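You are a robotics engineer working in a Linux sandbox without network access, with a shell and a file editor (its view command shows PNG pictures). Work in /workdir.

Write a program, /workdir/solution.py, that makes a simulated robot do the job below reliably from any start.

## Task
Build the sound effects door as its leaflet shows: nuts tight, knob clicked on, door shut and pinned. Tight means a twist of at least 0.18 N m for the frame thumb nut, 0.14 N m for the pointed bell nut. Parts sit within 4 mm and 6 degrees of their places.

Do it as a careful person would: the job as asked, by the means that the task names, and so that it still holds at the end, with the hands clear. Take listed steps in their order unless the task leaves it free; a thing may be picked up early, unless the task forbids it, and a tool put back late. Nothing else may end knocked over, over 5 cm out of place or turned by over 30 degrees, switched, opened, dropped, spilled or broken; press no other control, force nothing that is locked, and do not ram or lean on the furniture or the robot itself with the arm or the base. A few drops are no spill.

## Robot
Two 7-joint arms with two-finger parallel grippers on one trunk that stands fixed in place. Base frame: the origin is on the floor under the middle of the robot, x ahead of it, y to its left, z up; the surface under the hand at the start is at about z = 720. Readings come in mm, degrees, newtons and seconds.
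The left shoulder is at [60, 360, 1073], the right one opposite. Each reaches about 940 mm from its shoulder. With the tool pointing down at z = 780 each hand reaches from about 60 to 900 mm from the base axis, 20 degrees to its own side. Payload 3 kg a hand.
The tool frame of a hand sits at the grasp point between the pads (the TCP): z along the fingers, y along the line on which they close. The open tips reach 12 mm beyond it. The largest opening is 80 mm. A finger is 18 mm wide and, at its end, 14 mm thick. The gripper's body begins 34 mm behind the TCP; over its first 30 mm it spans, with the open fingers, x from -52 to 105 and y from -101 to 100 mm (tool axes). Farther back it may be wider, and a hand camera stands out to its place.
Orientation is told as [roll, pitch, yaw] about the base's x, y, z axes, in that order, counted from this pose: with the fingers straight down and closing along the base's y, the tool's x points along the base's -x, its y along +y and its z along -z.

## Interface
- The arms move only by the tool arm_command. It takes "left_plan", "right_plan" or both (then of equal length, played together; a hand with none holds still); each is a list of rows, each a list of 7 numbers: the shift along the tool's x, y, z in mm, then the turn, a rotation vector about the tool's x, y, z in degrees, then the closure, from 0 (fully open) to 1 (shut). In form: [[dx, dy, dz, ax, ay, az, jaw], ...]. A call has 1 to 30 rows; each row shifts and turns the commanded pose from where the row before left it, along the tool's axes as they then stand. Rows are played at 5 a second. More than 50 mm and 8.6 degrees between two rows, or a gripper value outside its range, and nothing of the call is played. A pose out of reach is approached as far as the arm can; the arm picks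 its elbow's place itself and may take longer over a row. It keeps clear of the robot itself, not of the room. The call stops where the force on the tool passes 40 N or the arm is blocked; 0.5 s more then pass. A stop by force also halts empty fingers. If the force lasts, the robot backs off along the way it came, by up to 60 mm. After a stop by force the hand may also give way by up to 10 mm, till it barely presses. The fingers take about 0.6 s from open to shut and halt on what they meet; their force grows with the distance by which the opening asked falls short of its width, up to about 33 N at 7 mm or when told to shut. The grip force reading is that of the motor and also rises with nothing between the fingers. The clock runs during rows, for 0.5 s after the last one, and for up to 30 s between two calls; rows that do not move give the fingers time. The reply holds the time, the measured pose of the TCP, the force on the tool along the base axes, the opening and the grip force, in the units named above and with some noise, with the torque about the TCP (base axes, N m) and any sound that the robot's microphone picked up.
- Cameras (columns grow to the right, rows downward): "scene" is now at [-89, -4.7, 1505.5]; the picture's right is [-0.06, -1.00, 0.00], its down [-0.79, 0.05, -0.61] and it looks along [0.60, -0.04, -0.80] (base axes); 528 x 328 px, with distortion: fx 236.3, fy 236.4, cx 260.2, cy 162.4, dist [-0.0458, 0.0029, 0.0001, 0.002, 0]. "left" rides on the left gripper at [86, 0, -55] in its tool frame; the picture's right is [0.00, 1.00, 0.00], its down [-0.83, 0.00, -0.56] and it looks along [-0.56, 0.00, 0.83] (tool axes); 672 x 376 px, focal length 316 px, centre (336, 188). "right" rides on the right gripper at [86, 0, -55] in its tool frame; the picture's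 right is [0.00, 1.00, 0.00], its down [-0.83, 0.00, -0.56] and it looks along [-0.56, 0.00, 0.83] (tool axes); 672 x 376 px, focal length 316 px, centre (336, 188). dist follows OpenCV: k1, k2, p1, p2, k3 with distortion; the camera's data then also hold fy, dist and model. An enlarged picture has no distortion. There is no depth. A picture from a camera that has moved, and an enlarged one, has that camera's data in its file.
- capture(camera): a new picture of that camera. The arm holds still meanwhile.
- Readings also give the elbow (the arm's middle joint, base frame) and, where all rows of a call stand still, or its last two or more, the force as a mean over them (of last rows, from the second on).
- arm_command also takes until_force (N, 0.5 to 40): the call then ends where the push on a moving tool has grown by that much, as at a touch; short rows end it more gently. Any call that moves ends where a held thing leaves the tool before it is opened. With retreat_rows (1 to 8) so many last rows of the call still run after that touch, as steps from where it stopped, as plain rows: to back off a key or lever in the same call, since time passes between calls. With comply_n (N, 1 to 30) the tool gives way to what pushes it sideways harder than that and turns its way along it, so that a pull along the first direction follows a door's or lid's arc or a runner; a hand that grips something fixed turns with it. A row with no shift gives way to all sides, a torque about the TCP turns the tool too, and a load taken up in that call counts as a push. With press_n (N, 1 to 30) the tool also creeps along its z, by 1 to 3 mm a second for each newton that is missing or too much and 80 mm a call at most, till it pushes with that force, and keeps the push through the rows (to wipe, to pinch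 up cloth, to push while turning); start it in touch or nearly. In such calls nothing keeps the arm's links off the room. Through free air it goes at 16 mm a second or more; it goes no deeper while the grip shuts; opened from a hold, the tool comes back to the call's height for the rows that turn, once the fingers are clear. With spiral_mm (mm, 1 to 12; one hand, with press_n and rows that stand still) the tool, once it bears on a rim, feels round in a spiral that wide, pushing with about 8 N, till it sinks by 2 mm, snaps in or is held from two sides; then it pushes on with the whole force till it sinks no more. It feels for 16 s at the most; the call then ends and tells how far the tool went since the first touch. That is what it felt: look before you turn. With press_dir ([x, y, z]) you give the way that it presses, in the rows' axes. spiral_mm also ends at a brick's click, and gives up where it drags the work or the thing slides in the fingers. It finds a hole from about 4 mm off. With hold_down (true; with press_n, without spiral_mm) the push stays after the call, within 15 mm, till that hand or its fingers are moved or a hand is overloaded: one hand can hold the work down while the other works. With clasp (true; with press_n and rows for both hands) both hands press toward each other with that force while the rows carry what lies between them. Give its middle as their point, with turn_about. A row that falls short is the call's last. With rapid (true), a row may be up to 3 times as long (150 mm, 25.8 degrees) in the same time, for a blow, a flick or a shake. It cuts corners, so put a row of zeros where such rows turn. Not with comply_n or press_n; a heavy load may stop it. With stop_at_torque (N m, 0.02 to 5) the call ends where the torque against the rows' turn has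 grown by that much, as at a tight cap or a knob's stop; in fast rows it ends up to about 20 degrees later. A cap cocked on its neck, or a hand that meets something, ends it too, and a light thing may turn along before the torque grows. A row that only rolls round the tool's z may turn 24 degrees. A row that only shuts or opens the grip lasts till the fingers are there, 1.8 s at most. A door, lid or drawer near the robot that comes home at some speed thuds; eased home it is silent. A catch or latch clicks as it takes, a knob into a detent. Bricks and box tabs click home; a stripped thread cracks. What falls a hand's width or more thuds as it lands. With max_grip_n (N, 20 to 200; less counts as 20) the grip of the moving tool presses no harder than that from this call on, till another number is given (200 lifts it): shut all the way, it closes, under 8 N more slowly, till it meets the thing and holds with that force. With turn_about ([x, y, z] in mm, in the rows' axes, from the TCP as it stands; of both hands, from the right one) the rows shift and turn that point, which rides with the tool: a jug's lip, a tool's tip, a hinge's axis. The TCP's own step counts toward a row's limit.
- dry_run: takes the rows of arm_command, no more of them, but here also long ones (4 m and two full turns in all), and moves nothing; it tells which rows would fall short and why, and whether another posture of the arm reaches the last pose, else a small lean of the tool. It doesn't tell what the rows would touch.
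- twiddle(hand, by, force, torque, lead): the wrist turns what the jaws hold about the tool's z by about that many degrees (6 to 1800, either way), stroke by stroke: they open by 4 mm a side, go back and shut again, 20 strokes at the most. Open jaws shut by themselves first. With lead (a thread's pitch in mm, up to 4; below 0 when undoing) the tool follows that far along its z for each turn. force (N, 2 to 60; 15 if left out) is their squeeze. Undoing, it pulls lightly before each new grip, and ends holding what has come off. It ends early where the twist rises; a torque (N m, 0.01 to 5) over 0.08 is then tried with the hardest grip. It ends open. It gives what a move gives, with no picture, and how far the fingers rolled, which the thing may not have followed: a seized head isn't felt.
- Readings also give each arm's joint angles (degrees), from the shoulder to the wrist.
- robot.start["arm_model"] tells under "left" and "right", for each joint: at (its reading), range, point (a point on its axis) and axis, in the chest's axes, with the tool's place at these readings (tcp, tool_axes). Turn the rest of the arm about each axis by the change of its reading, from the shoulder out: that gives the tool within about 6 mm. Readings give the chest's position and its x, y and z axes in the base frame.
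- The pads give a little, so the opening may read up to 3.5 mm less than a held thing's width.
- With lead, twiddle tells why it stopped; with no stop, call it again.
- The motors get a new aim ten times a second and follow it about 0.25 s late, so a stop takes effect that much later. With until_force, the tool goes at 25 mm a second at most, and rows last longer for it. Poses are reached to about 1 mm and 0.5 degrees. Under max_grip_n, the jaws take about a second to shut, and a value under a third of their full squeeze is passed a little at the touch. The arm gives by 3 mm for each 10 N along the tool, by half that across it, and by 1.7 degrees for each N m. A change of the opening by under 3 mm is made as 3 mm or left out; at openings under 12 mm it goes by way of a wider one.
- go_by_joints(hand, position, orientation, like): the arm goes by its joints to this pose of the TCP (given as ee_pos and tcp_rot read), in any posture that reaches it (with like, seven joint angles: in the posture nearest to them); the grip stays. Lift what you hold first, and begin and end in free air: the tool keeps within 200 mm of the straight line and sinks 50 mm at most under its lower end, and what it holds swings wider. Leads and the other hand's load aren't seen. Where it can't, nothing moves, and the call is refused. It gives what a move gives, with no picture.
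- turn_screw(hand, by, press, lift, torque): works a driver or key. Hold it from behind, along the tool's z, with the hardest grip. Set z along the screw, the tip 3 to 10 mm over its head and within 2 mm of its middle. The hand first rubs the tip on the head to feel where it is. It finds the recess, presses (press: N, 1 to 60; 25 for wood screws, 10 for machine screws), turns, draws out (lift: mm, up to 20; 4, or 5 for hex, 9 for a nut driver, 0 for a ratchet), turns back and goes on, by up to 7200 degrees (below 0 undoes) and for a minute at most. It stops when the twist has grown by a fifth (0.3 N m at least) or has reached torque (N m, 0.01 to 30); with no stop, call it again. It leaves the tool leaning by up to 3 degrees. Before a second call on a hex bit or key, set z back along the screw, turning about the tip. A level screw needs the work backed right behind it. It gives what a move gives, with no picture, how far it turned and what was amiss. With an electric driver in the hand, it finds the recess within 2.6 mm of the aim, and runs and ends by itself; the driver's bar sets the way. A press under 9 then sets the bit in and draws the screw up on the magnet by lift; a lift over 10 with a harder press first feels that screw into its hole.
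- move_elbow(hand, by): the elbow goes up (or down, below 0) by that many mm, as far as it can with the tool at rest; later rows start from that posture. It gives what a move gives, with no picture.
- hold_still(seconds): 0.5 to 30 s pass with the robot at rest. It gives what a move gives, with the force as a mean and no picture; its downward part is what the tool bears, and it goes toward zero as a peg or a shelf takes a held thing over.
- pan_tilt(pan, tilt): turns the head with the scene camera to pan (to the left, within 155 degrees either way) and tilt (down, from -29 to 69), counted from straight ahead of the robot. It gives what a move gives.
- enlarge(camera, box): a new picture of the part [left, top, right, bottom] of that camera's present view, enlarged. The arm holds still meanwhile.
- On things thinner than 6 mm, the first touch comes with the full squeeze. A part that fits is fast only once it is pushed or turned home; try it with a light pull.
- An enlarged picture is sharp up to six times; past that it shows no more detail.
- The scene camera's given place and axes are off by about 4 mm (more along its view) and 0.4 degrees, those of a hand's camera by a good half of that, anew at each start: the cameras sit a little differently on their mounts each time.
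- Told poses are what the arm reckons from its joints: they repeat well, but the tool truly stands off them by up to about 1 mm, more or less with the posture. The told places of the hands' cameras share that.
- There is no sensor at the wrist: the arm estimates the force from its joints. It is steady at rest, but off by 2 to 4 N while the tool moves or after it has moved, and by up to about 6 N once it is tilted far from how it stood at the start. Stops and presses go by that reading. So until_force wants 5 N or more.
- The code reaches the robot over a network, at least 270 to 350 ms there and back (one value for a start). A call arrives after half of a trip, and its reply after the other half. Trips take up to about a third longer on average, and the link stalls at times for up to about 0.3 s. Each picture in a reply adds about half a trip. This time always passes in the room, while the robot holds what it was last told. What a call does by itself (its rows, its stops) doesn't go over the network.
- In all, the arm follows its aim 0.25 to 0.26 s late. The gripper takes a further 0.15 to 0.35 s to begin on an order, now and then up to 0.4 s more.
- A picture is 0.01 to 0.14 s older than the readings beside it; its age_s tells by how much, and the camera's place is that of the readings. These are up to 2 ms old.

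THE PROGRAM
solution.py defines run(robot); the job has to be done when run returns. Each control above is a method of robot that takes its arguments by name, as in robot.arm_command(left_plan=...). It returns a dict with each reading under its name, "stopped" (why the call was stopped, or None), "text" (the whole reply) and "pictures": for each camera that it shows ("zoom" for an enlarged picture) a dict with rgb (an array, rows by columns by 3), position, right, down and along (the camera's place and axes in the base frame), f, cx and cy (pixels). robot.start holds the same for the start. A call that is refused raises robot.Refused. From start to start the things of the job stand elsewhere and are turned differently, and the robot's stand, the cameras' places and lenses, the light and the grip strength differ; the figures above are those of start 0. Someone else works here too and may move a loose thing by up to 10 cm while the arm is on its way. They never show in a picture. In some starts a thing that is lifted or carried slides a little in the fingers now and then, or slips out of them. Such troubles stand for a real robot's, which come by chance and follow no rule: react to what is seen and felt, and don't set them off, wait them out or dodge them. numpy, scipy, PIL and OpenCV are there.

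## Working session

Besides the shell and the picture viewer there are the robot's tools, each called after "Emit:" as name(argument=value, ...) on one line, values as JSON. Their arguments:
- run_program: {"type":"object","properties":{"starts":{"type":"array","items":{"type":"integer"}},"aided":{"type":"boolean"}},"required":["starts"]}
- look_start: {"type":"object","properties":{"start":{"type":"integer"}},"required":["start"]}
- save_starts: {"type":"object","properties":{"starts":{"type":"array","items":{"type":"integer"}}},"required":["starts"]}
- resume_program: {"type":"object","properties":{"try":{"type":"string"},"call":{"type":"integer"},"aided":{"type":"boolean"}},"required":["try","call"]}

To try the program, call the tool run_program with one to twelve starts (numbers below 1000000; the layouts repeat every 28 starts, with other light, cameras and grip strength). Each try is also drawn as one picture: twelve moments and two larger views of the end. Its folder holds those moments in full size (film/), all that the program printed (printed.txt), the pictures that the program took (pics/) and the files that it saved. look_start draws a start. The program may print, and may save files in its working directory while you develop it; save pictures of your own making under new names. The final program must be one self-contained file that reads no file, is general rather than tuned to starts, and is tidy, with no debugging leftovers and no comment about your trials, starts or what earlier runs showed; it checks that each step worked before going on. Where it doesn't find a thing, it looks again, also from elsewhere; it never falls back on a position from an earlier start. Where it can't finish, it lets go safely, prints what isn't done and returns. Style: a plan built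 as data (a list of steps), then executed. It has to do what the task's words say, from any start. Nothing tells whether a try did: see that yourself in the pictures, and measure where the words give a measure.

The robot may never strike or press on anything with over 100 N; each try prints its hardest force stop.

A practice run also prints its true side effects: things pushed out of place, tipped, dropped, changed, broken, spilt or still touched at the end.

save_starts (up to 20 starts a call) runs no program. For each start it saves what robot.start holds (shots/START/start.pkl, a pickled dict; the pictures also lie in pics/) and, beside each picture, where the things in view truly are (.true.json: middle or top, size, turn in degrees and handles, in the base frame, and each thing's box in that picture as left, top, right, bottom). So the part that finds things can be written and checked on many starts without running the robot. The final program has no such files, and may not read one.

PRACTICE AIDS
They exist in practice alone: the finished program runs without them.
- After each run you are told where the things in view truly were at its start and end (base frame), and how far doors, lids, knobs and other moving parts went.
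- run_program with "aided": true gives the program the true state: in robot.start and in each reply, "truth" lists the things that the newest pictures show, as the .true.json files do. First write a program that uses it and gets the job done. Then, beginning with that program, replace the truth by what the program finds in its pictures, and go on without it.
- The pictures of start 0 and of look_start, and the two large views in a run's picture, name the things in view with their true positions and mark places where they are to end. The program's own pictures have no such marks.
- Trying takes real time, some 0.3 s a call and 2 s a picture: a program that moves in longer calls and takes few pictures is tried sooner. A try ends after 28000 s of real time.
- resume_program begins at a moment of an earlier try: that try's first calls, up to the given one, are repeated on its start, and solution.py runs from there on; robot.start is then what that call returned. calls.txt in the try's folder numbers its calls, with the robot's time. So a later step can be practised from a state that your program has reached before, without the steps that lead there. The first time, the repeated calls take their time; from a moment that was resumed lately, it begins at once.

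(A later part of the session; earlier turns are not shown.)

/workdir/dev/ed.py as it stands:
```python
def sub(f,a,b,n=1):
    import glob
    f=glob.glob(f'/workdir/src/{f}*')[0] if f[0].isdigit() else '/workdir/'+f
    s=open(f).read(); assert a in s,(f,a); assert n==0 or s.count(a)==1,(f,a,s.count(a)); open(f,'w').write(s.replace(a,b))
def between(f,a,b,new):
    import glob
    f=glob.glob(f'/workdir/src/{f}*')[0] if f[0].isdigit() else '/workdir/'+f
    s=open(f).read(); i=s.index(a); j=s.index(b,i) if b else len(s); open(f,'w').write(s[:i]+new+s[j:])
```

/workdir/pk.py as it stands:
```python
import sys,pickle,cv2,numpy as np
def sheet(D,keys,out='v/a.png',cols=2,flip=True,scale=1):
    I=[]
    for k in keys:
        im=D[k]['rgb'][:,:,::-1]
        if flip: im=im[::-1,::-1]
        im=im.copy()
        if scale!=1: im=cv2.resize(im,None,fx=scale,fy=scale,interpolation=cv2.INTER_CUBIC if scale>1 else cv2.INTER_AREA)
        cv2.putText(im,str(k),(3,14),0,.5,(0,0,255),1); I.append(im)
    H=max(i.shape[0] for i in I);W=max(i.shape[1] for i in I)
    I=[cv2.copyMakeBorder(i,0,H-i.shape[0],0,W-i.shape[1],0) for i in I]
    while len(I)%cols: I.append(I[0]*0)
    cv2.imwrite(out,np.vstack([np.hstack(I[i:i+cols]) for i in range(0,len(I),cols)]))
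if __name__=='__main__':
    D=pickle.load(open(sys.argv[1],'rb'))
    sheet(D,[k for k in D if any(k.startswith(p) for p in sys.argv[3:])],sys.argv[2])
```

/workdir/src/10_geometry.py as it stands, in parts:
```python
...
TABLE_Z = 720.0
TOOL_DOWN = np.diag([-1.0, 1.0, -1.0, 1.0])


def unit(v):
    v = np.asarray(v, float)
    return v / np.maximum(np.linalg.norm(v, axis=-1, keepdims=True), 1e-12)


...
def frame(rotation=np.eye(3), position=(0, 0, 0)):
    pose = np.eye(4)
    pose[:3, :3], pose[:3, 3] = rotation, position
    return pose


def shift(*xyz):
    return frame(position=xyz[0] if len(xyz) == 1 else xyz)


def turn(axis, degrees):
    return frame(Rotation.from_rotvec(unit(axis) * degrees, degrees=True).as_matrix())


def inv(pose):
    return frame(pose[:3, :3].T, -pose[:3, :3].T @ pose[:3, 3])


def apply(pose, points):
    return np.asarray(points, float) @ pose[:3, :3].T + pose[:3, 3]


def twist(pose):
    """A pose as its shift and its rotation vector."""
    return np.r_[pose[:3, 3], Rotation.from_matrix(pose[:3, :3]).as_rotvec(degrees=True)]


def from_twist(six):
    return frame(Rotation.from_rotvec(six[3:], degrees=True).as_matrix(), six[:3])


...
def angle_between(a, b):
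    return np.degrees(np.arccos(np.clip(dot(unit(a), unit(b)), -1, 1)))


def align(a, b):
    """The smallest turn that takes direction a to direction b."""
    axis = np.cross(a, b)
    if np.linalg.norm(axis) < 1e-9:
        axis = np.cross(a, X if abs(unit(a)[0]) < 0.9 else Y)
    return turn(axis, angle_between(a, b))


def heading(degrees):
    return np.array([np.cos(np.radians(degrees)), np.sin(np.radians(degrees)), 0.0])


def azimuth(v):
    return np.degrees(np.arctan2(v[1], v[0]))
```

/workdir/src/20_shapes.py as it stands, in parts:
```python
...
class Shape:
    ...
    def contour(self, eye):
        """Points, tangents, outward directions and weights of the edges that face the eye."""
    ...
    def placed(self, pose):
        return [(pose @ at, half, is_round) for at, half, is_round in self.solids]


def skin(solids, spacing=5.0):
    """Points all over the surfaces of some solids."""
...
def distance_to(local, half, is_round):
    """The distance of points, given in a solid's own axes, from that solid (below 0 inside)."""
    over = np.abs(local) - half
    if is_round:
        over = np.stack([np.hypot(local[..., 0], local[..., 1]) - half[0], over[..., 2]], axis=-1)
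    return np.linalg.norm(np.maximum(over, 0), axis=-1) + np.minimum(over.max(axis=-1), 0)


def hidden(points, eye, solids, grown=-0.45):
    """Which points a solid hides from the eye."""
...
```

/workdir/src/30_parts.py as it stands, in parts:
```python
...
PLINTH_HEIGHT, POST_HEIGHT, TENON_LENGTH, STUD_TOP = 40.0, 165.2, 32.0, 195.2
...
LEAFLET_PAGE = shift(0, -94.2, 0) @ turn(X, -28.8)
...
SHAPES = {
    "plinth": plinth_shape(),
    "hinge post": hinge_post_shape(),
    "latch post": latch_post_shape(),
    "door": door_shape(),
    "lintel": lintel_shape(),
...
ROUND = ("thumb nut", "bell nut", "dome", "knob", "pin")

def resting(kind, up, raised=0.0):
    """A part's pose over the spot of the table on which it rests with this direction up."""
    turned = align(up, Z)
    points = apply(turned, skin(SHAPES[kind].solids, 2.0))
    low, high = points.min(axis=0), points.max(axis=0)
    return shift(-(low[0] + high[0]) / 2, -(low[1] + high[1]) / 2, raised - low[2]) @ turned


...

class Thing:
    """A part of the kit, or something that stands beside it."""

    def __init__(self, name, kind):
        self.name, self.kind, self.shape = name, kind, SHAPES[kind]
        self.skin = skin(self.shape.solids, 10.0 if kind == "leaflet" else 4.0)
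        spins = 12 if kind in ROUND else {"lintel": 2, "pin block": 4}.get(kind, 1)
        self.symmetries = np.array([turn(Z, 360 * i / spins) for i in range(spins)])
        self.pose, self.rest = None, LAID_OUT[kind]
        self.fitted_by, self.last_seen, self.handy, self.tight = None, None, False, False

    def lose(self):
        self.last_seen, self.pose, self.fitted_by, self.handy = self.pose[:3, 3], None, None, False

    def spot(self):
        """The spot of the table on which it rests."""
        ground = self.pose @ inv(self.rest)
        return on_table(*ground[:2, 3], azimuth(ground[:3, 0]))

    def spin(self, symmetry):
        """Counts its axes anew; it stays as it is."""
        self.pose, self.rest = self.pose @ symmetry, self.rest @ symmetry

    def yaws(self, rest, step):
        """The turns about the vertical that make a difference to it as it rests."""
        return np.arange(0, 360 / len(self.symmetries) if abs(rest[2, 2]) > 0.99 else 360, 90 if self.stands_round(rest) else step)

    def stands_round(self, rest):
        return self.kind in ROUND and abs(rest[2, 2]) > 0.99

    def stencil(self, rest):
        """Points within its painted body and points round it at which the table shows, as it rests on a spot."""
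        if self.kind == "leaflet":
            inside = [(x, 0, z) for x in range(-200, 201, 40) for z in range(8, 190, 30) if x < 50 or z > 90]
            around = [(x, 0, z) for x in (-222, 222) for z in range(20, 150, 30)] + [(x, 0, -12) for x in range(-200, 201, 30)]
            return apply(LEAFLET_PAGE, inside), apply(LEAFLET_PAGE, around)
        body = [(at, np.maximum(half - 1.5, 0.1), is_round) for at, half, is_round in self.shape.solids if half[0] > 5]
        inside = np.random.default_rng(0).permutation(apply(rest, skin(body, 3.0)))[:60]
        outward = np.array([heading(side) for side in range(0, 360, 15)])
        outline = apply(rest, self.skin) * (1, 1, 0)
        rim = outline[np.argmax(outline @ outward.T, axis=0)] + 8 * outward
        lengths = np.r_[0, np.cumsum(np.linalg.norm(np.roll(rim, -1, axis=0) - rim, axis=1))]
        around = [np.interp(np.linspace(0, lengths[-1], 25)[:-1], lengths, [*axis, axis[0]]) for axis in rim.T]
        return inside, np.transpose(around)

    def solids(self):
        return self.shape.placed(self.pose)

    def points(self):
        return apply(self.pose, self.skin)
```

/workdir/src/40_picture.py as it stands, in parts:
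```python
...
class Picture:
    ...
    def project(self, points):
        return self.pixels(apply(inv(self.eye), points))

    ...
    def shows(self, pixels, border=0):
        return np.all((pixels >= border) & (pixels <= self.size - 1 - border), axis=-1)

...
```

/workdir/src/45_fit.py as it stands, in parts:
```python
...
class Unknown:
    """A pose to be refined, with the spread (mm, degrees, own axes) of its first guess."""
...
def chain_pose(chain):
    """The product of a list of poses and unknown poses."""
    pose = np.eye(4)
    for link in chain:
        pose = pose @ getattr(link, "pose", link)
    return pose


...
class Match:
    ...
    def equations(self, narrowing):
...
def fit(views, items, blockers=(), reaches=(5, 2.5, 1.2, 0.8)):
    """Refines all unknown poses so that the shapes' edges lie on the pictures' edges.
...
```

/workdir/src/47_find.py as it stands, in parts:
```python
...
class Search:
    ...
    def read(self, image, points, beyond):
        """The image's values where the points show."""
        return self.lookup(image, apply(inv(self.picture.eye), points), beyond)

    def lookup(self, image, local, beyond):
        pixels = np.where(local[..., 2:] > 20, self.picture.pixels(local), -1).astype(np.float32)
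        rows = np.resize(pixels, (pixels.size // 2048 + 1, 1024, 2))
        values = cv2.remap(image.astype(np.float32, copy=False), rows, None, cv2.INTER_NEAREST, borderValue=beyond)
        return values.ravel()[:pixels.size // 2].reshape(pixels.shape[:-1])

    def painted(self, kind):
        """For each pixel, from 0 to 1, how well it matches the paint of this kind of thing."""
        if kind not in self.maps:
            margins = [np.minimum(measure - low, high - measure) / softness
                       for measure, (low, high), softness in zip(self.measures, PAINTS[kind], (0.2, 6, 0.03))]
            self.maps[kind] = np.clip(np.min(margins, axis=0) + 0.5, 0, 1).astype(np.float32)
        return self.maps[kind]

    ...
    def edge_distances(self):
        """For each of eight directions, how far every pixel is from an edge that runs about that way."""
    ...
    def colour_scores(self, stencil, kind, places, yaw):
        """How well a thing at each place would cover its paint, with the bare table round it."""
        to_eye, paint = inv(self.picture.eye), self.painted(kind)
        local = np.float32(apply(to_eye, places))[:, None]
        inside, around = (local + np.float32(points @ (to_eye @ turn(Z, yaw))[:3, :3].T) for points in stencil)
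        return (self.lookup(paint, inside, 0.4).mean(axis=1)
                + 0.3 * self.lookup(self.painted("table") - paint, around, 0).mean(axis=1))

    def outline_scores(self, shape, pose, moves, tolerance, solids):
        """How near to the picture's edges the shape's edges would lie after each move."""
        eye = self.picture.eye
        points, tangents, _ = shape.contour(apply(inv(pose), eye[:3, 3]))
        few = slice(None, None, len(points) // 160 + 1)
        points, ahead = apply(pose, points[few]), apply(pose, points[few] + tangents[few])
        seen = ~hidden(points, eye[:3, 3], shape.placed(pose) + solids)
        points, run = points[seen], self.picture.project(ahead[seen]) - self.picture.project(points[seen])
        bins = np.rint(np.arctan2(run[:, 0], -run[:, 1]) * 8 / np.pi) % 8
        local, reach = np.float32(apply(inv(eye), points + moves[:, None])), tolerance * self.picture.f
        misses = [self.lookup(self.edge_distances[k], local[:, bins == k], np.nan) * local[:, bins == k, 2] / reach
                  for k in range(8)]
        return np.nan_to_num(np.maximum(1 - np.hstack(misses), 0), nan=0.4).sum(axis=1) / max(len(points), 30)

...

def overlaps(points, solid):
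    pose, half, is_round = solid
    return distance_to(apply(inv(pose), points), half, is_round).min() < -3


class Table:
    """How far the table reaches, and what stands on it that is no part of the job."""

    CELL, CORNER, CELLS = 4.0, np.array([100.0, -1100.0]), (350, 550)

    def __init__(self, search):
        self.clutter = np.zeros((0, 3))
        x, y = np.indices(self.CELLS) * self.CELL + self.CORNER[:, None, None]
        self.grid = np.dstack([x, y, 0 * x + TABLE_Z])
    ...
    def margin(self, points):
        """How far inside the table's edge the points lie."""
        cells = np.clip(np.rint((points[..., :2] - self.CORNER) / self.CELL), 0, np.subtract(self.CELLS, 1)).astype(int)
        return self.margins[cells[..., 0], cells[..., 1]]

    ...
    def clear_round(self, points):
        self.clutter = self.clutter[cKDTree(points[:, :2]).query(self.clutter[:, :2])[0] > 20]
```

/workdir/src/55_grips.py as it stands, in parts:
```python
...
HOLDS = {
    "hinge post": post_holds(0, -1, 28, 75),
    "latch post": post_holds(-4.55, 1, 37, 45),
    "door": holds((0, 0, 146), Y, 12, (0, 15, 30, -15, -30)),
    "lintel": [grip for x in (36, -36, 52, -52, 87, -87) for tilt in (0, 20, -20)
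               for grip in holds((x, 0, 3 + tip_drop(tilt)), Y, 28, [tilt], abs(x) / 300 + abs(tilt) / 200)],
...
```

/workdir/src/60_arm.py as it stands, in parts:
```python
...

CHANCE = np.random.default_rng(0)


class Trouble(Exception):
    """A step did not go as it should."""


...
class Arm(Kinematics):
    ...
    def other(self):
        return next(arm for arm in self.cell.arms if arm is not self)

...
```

```bash
cd /workdir; cat dev/env.py | head -30; cat > /tmp/t1.py <<'E'
exec(open('/workdir/dev/lib.py').read())
from scipy.spatial import ConvexHull
for kind in HOLDS:
    sh=SHAPES[kind]; e=sh.edges; P=e[:,:3]+e[:,12:13]*unit(e[:,6:9]+e[:,9:12])
    vol=np.array([np.prod(h)*(np.pi/4 if r else 1) for _,h,r in sh.solids]); c=vol@np.array([p[:3,3] for p,_,_ in sh.solids])/vol.sum()
    H=ConvexHull(P-c); n,o=H.equations[:,:3],-H.equations[:,3]; feet=n*o[:,None]
    st=(feet@n.T-o).max(axis=1)<0.05
    out=[]
    for i in np.flatnonzero(st)[np.argsort(o[st])]:
        u=-n[i]
        if kind in ROUND: u=np.array([0,np.hypot(*u[:2]),u[2]])
        if all(angle_between(u,v)>6 for v,_ in out): out.append((u,o[i]))
    print(kind,c,[(u.round(2).tolist(),round(h,1)) for u,h in out])
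E
python3 /tmp/t1.py
```

```text
import sys,glob,pickle,time; sys.path.append('/workdir')
for _f in sorted(glob.glob('/workdir/src/*.py')): exec(compile(open(_f).read(),_f,'exec'))
np.set_printoptions(precision=2,suppress=True,linewidth=170)
from pk import sheet
_s=open('/workdir/dev/dims.py').read(); exec(_s[_s.index('def overlay'):])
def start(n): return pickle.load(open(f'/workdir/shots/{n}/start.pkl','rb'))
exec(open('/workdir/dev/harness.py').read())
def repic(d):
    p=Picture.__new__(Picture); p.__dict__.update(d); p._smooth={}; return p
def shot_things(s):
    import truthtab; return truthtab.things(s)
hinge post [ 0.13 -0.48 74.09] [([-1.0, -0.0, -0.0], np.float64(13.6)), ([1.0, 0.0, -0.0], np.float64(13.8)), ([0.0, -1.0, 0.0], np.float64(14.2)), ([0.69, 0.72, 0.0], np.float64(19.1)), ([-0.0, -0.0, 1.0], np.float64(105.8)), ([0.0, 0.0, -1.0], np.float64(121.1))]
latch post [-1.47 -0.07 75.13] [([-0.0, -1.0, -0.0], np.float64(13.8)), ([-1.0, -0.0, -0.0], np.float64(15.2)), ([0.93, 0.36, -0.0], np.float64(20.2)), ([1.0, -0.0, 0.0], np.float64(21.4)), ([-0.0, 0.98, 0.21], np.float64(32.0)), ([-0.0, -0.0, 1.0], np.float64(106.8)), ([0.0, 0.0, -1.0], np.float64(120.1))]
door [-0.3  -0.44 78.47] [([-0.0, -1.0, -0.0], np.float64(6.2)), ([0.05, 1.0, -0.0], np.float64(23.7)), ([-0.94, 0.22, 0.26], np.float64(70.5)), ([-0.0, -0.0, 1.0], np.float64(78.3)), ([0.0, 0.0, -1.0], np.float64(78.3))]
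lintel [0.   0.   9.64] [([0.0, 0.0, 1.0], np.float64(9.6)), ([-0.0, -1.0, 0.0], np.float64(14.0)), ([-0.0, 1.0, -0.0], np.float64(14.0)), ([0.34, -0.0, -0.94], np.float64(41.4)), ([-0.34, -0.0, -0.94], np.float64(41.4)), ([0.0, -0.0, -1.0], np.float64(43.4)), ([-1.0, -0.0, -0.0], np.float64(98.0)), ([1.0, 0.0, 0.0], np.float64(98.0))]
thumb nut [0.   0.   8.69] [([0.0, 0.0, -1.0], np.float64(6.3)), ([0.0, 0.0, 1.0], np.float64(8.7)), ([0.0, 1.0, 0.0], np.float64(12.9))]
bell nut [0.   0.   9.64] [([0.0, 0.0, 1.0], np.float64(9.6)), ([0.0, 1.0, 0.0], np.float64(10.7)), ([0.0, 0.84, -0.55], np.float64(11.5)), ([0.0, 0.47, -0.88], np.float64(12.6)), ([0.0, 0.0, -1.0], np.float64(13.9))]
dome [0.   0.   8.08] [([0.0, 0.0, 1.0], np.float64(8.1)), ([0.0, 0.0, -1.0], np.float64(10.3)), ([0.0, 1.0, 0.0], np.float64(25.0))]
knob [ 0.    0.   15.83] [([0.0, 0.0, -1.0], np.float64(10.7)), ([0.0, 0.93, 0.38], np.float64(13.3)), ([0.0, 1.0, -0.0], np.float64(13.4)), ([0.0, 0.0, 1.0], np.float64(15.8))]
pin [ 0.    0.   29.63] [([0.0, 1.0, -0.0], np.float64(6.7)), ([0.0, 0.0, -1.0], np.float64(12.4)), ([0.0, 0.0, 1.0], np.float64(29.6))]
```

```bash
cd /workdir; cp -r src src_bak_c; cat > /tmp/e1.py <<'E'
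exec(open('/workdir/dev/ed.py').read())
# geometry: batches
sub('10','''    pose = np.eye(4)
    pose[:3, :3], pose[:3, 3] = rotation, position
''','''    pose = np.zeros(np.shape(rotation)[:-2] + (4, 4))
    pose[..., :3, :3], pose[..., :3, 3], pose[..., 3, 3] = rotation, position, 1
''')
sub('10','''    return frame(Rotation.from_rotvec(six[3:], degrees=True).as_matrix(), six[:3])
''','''    return frame(Rotation.from_rotvec(six[..., 3:], degrees=True).as_matrix(), six[..., :3])
''')
sub('10','''def twist(pose):''','''def apply_each(poses, points):
    """The points as each of many poses places them."""
    return np.float32(points) @ np.float32(poses[:, :3, :3].transpose(0, 2, 1)) + np.float32(poses[:, None, :3, 3])


def twist(pose):''')
between('30','def resting(','class Thing:','''def resting(kind, up):
    """A part's pose over the spot of the table on which it rests with this direction up."""
    turned, edges = align(up, Z), SHAPES[kind].edges
    points = apply(turned, edges[:, :3] + edges[:, 12:13] * unit(edges[:, 6:9] + edges[:, 9:12]))
    low, high = points.min(axis=0), points.max(axis=0)
    return shift(-(low[0] + high[0]) / 2, -(low[1] + high[1]) / 2, -low[2]) @ turned


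def on_table(x, y, yaw):
    return shift(x, y, TABLE_Z) @ turn(Z, yaw)


STABLE_UPS = {  # the directions that can point up as a part lies on a level top, the usual one first
    "hinge post": (-Y, X, -X, (0.69, 0.72, 0)),
    "latch post": (-Y, -X, (0.93, 0.36, 0), (0, 0.98, 0.21)),
    "door": (-Y, (0.05, 1, 0)),
    "lintel": (Z, Y, (0.34, 0, -0.94)),
    "thumb nut": (Z, -Z, X),
    "bell nut": (Z, X, (0.84, 0, -0.55)),
    "dome": (Z, -Z),
    "knob": (Z, -Z, X, (0.93, 0, 0.38)),
    "pin": (X, -Z),
}
RESTS = {kind: [resting(kind, up) for up in ups] for kind, ups in STABLE_UPS.items()}
LAID_OUT = ({kind: RESTS.get(kind, [np.eye(4)])[0] for kind in SHAPES}
            | {"plinth": shift(0, 0, PLINTH_HEIGHT), "door": shift(0, 0, 8)})


''')
between('30','class Thing:',None,'''class Thing:
    """A part of the kit, or something that stands beside it."""

    def __init__(self, name, kind):
        self.name, self.kind, self.shape = name, kind, SHAPES[kind]
        self.skin = skin(self.shape.solids, 10.0 if kind == "leaflet" else 4.0)
        self.size, self.centre = np.ptp(self.skin, axis=0).max(), self.skin.mean(axis=0)
        spins = 12 if kind in ROUND else {"lintel": 2, "pin block": 4}.get(kind, 1)
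        self.symmetries = np.array([turn(Z, 360 * i / spins) for i in range(spins)])
        self.pose, self.rest = None, LAID_OUT[kind]
        self.last_seen = None
        self.fitted_by = None   # the step in which it was put in its place
        self.handy = False      # whether it lies where it can well be fitted from
        self.fast = False       # whether it has been clicked on or turned tight
        self.faint = False      # whether it was once missed although it lay where it was thought to

    @functools.cached_property
    def body(self):
        """Some points within its painted body."""
        if self.kind == "leaflet":
            page = itertools.product(range(-200, 201, 40), [0], range(8, 190, 30))
            return apply(LEAFLET_PAGE, [(x, y, z) for x, y, z in page if x < 50 or z > 90])
        cores = [(at, np.maximum(half - 1.5, 0.1), is_round) for at, half, is_round in self.shape.solids if half[0] > 5]
        return np.random.default_rng(0).permutation(skin(cores, 3.0))[:60]

    def surround(self, rest):
        """Points round it at which the table shows as it rests on a spot."""
        if self.kind == "leaflet":
            beside = [(x, 0, z) for x in (-222, 222) for z in range(20, 150, 30)]
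            return apply(LEAFLET_PAGE, beside + [(x, 0, -12) for x in range(-200, 201, 30)])
        outward = np.array([heading(side) for side in range(0, 360, 15)])
        outline = apply(rest, self.skin) * (1, 1, 0)
        rim = outline[np.argmax(outline @ outward.T, axis=0)] + 8 * outward
        lengths = np.r_[0, np.cumsum(np.linalg.norm(np.roll(rim, -1, axis=0) - rim, axis=1))]
        evenly = np.linspace(0, lengths[-1], 25)[:-1]
        return np.transpose([np.interp(evenly, lengths, [*axis, axis[0]]) for axis in rim.T])

    def lose(self):
        self.last_seen, self.pose, self.fitted_by, self.handy = self.middle(), None, None, False

    def spot(self):
        """The spot of the table on which it rests."""
        ground = self.pose @ inv(self.rest)
        return on_table(*ground[:2, 3], azimuth(ground[:3, 0]))

    def rest_as_it_is(self):
        """Takes it to be loose, and to rest in its present pose on whatever is under it."""
        if self.kind in ROUND:
            self.pose = self.pose @ turn(Z, azimuth(self.pose[2]))
        self.fitted_by, self.rest = None, inv(on_table(*self.middle()[:2], 0)) @ self.pose

    def spin(self, symmetry):
        """Counts its axes anew; it stays as it is."""
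        self.pose, self.rest = self.pose @ symmetry, self.rest @ symmetry

    def yaws(self, rest, step):
        """The turns about the vertical that make a difference to it as it rests."""
        if abs(rest[2, 2]) < 0.99:
            return np.arange(0, 360, step)
        return np.arange(0, 360 / len(self.symmetries), 90 if self.kind in ROUND else step)

    def solids(self):
        return self.shape.placed(self.pose)

    def points(self):
        return apply(self.pose, self.skin)

    def middle(self):
        return apply(self.pose, self.centre)
''')
between('47','    def outline_scores(','def overlaps(','''    def paint_scores(self, thing, poses, solids):
        """How well a thing would cover its paint in each of many like poses."""
        eye = self.picture.eye
        seen = ~hidden(apply(poses[0], thing.body), eye[:3, 3], solids + self.picture.blockers)
        paint = self.lookup(self.painted(thing.kind), apply_each(inv(eye) @ poses, thing.body[seen]), np.nan)
        return np.nansum(paint, axis=1) / np.maximum(np.isfinite(paint).sum(axis=1), len(seen) / 3)

    def outline_scores(self, thing, poses, tolerance, solids):
        """How near to the picture's edges a thing's edges would lie in each of many poses like the first."""
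        eye, pose = self.picture.eye, poses[0]
        points, tangents, _ = thing.shape.contour(apply(inv(pose), eye[:3, 3]))
        few = np.arange(0, len(points), len(points) // 160 + 1)
        few = few[~hidden(apply(pose, points[few]), eye[:3, 3], thing.shape.placed(pose) + solids)]
        run = np.subtract(*(self.picture.project(apply(pose, ends[few])) for ends in (points + tangents, points)))
        bins = np.rint(np.arctan2(run[:, 0], -run[:, 1]) * 8 / np.pi) % 8
        local, reach = apply_each(inv(eye) @ poses, points[few]), tolerance * self.picture.f
        misses = [self.lookup(self.edge_distances[k], local[:, bins == k], np.nan) * local[:, bins == k, 2] / reach
                  for k in range(8)]
        return np.nan_to_num(np.maximum(1 - np.hstack(misses), 0), nan=0.4).sum(axis=1) / max(len(few), 30)

    def guesses(self, thing, rest, area, solids):
        """The likeliest spots of a thing, first by its paint and then by its outline, and how coarse they are."""
        stencil, eye = (apply(rest, thing.body), thing.surround(rest)), self.picture.eye[:3, 3]
        size = np.linalg.norm(stencil[1], axis=1).max()
        spacing = float(np.clip(size / 9, 3, 14))
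        yaws, places = thing.yaws(rest, 4 if size > 200 else 6 if size > 60 else 10), area(spacing)
        centres = places + stencil[0][:, 2].mean() * Z
        to_paint = cv2.distanceTransform(np.uint8(self.painted(thing.kind) < 0.7), cv2.DIST_L2, 3)
        near = self.read(to_paint, centres, 0) * np.linalg.norm(centres - eye, axis=1) / self.picture.f < size / 2
        near &= self.picture.shows(self.picture.project(centres))
        places = places[near][~hidden(centres[near], eye, solids + self.picture.blockers)]
        scores, spots = np.array([self.colour_scores(stencil, thing.kind, places, yaw) for yaw in yaws]), []
        least, moves = max(0.45, scores.max(initial=0) - 0.35), ground((0, 0), 3.5 * spacing, spacing / 2) - TABLE_Z * Z
        moves = moves[np.argsort(np.linalg.norm(moves, axis=1))]
        for _ in range(14):
            if scores.max(initial=0) <= least:
                break
            place = places[scores.max(axis=0).argmax()]
            close = np.linalg.norm(places - place, axis=1) < 3.2 * spacing
            by_yaw, cases = scores[:, close].max(axis=1), []
            for yaw in yaws[by_yaw > by_yaw.max() - 0.25]:
                around = frame(np.tile(turn(Z, yaw)[:3, :3], (len(moves), 1, 1)), place + moves)
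                both = (self.colour_scores(stencil, thing.kind, place + moves, yaw) / 2
                        + self.outline_scores(thing, around @ rest, spacing * 0.8, solids))
                cases.append((both.max(), around[both.argmax()]))
            spots += best_first(cases)[:3]
            scores[:, close] = 0
        return [spot for _, spot in best_first(spots)[:7]], spacing

    def judge(self, thing, rest, spot, spacing, solids, lean):
        """From 0 to 1 how well the picture bears a guess out, and the pose that it refines to."""
        chain = [Unknown(spot, (spacing, spacing, 1.5 + lean, 0.1 + lean, 0.1 + lean, 8)), rest]
        view = (self.picture, [self.picture.eye], self.picture.blockers, [])
        reaches = np.maximum(np.multiply((0.6, 0.3, 0.15, 0), spacing), 1.2)
        share, = fit([view], [(thing.shape, chain)], solids, reaches)
        pose = chain_pose(chain)
        return share * min(1.0, 0.25 + self.paint_scores(thing, pose[None], solids)[0]), pose

    def find(self, thing, rests, middle, radius, others, table, lean):
        """The score, pose and rest for each place within a circle at which the thing seems to be, the best first.

        It may be off its rest by about lean (mm and degrees). What lies right against the leaflet
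        counts for less: it may be one of the leaflet's drawings.
        """
        solids, found = [solid for other in others for solid in other.solids()], [(0.0, None, None)]
        points = np.vstack([other.points() for other in others] + [[0, 0, 1e4]])
        printed = cKDTree(np.vstack([other.points()[:, :2] for other in others if other.kind == "leaflet"] + [[0, 0]]))

        def area(floor, spacing):
            places = ground(middle, radius, spacing)
            places = places[table.margin(places) > -30]
            if floor > TABLE_Z + 20:
                places = places[near_to(points[np.abs(points[:, 2] - floor) < 30], places, thing.size / 2)]
            return places[~near_to(points[points[:, 2] > floor + 5], places, 8)]

        for rest in rests:
            floor = TABLE_Z + apply(rest, thing.skin)[:, 2].min()
            spots, spacing = self.guesses(thing, rest, functools.partial(area, floor), solids)
            for spot in spots:
                score, pose = self.judge(thing, rest, spot, spacing, solids, lean)
                if not overlaps(thing, pose, solids, 3 + lean):
                    by_leaflet = printed.query(apply(pose, thing.skin[::3])[:, :2])[0].min() < 12
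                    found.append((score * (0.75 if by_leaflet else 1), pose, rest))
        return best_first(found)


''')
between('47','def overlaps(','class Table','''def best_first(cases):
    return sorted(cases, key=lambda case: -case[0])


def near_to(points, places, distance):
    """Which places lie within a distance of any of the points, seen from above."""
    return cKDTree(points[:, :2]).query(places[:, :2], distance_upper_bound=distance)[0] < distance


def overlaps(thing, pose, solids, depth):
    """Whether a thing at a pose would stick so deep in one of the solids, or in the table."""
    points = apply(pose, thing.skin[::3])
    depths = [-distance_to(apply(inv(at), points), half, is_round).min() for at, half, is_round in solids]
    return max(depths + [TABLE_Z - points[:, 2].min() - 1]) > depth


def climb(thing, pose, searches, solids):
    """Moves a guess, free in all ways, to where several pictures bear it out best."""
    scatter = np.diag(np.square([6 + thing.size / 16] * 3 + [12] * 3))
    for tolerance in np.geomspace(4 + thing.size / 20, 1.5, 10):
        steps = np.vstack([np.zeros(6), CHANCE.multivariate_normal(np.zeros(6), scatter, 500)])
        middle = pose @ shift(thing.centre)
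        poses = middle @ from_twist(steps) @ shift(-thing.centre)
        scores = sum(search.outline_scores(thing, poses, tolerance, solids) + search.paint_scores(thing, poses, solids)
                     for search in searches)
        best = steps[np.argsort(-scores)[:20]]
        pose, scatter = middle @ from_twist(best.mean(axis=0)) @ shift(-thing.centre), np.cov(best.T) + scatter / 6
    return pose


''')
sub('47','''        self.clutter = self.clutter[cKDTree(points[:, :2]).query(self.clutter[:, :2])[0] > 20]''','''        self.clutter = self.clutter[~near_to(points, self.clutter, 20)]''')
sub('60','''CHANCE = np.random.default_rng(0)


class Trouble''','''
class Trouble''')
sub('10','''TOOL_DOWN = np.diag([-1.0, 1.0, -1.0, 1.0])
''','''TOOL_DOWN = np.diag([-1.0, 1.0, -1.0, 1.0])
CHANCE = np.random.default_rng(0)
''')
E
python3 /tmp/e1.py; grep -n "stencil\|LAID_OUT\[.pin\|\.tight\|stands_round" src/* dev/*.py | cut -c1-170
```

```text
src/47_find.py:75:    def colour_scores(self, stencil, kind, places, yaw):
src/47_find.py:79:        inside, around = (local + np.float32(points @ (to_eye @ turn(Z, yaw))[:3, :3].T) for points in stencil)
src/47_find.py:105:        stencil, eye = (apply(rest, thing.body), thing.surround(rest)), self.picture.eye[:3, 3]
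src/47_find.py:106:        size = np.linalg.norm(stencil[1], axis=1).max()
src/47_find.py:109:        centres = places + stencil[0][:, 2].mean() * Z
src/47_find.py:114:        scores, spots = np.array([self.colour_scores(stencil, thing.kind, places, yaw) for yaw in yaws]), []
src/47_find.py:125:                both = (self.colour_scores(stencil, thing.kind, place + moves, yaw) / 2
src/80_skills.py:224:        self.tighten()
src/80_skills.py:233:        self.part.tight = twiddle_tight(arm, self.step.torque)
src/80_skills.py:236:        if not self.part.tight:
src/85_actions.py:43:    fitting.tighten()
src/85_actions.py:49:        if step.torque and not part.tight:
dev/c4.py:12:    tp=D@T2[n]; sp=tp@inv(t.rest); sten=t.stencil(t.rest); pl=np.array([[*sp[:2,3],720]])
dev/fake.py:49:    if c['pin'].pose is None: c['pin'].pose=on_table(800,330,0)@LAID_OUT['pin']
```

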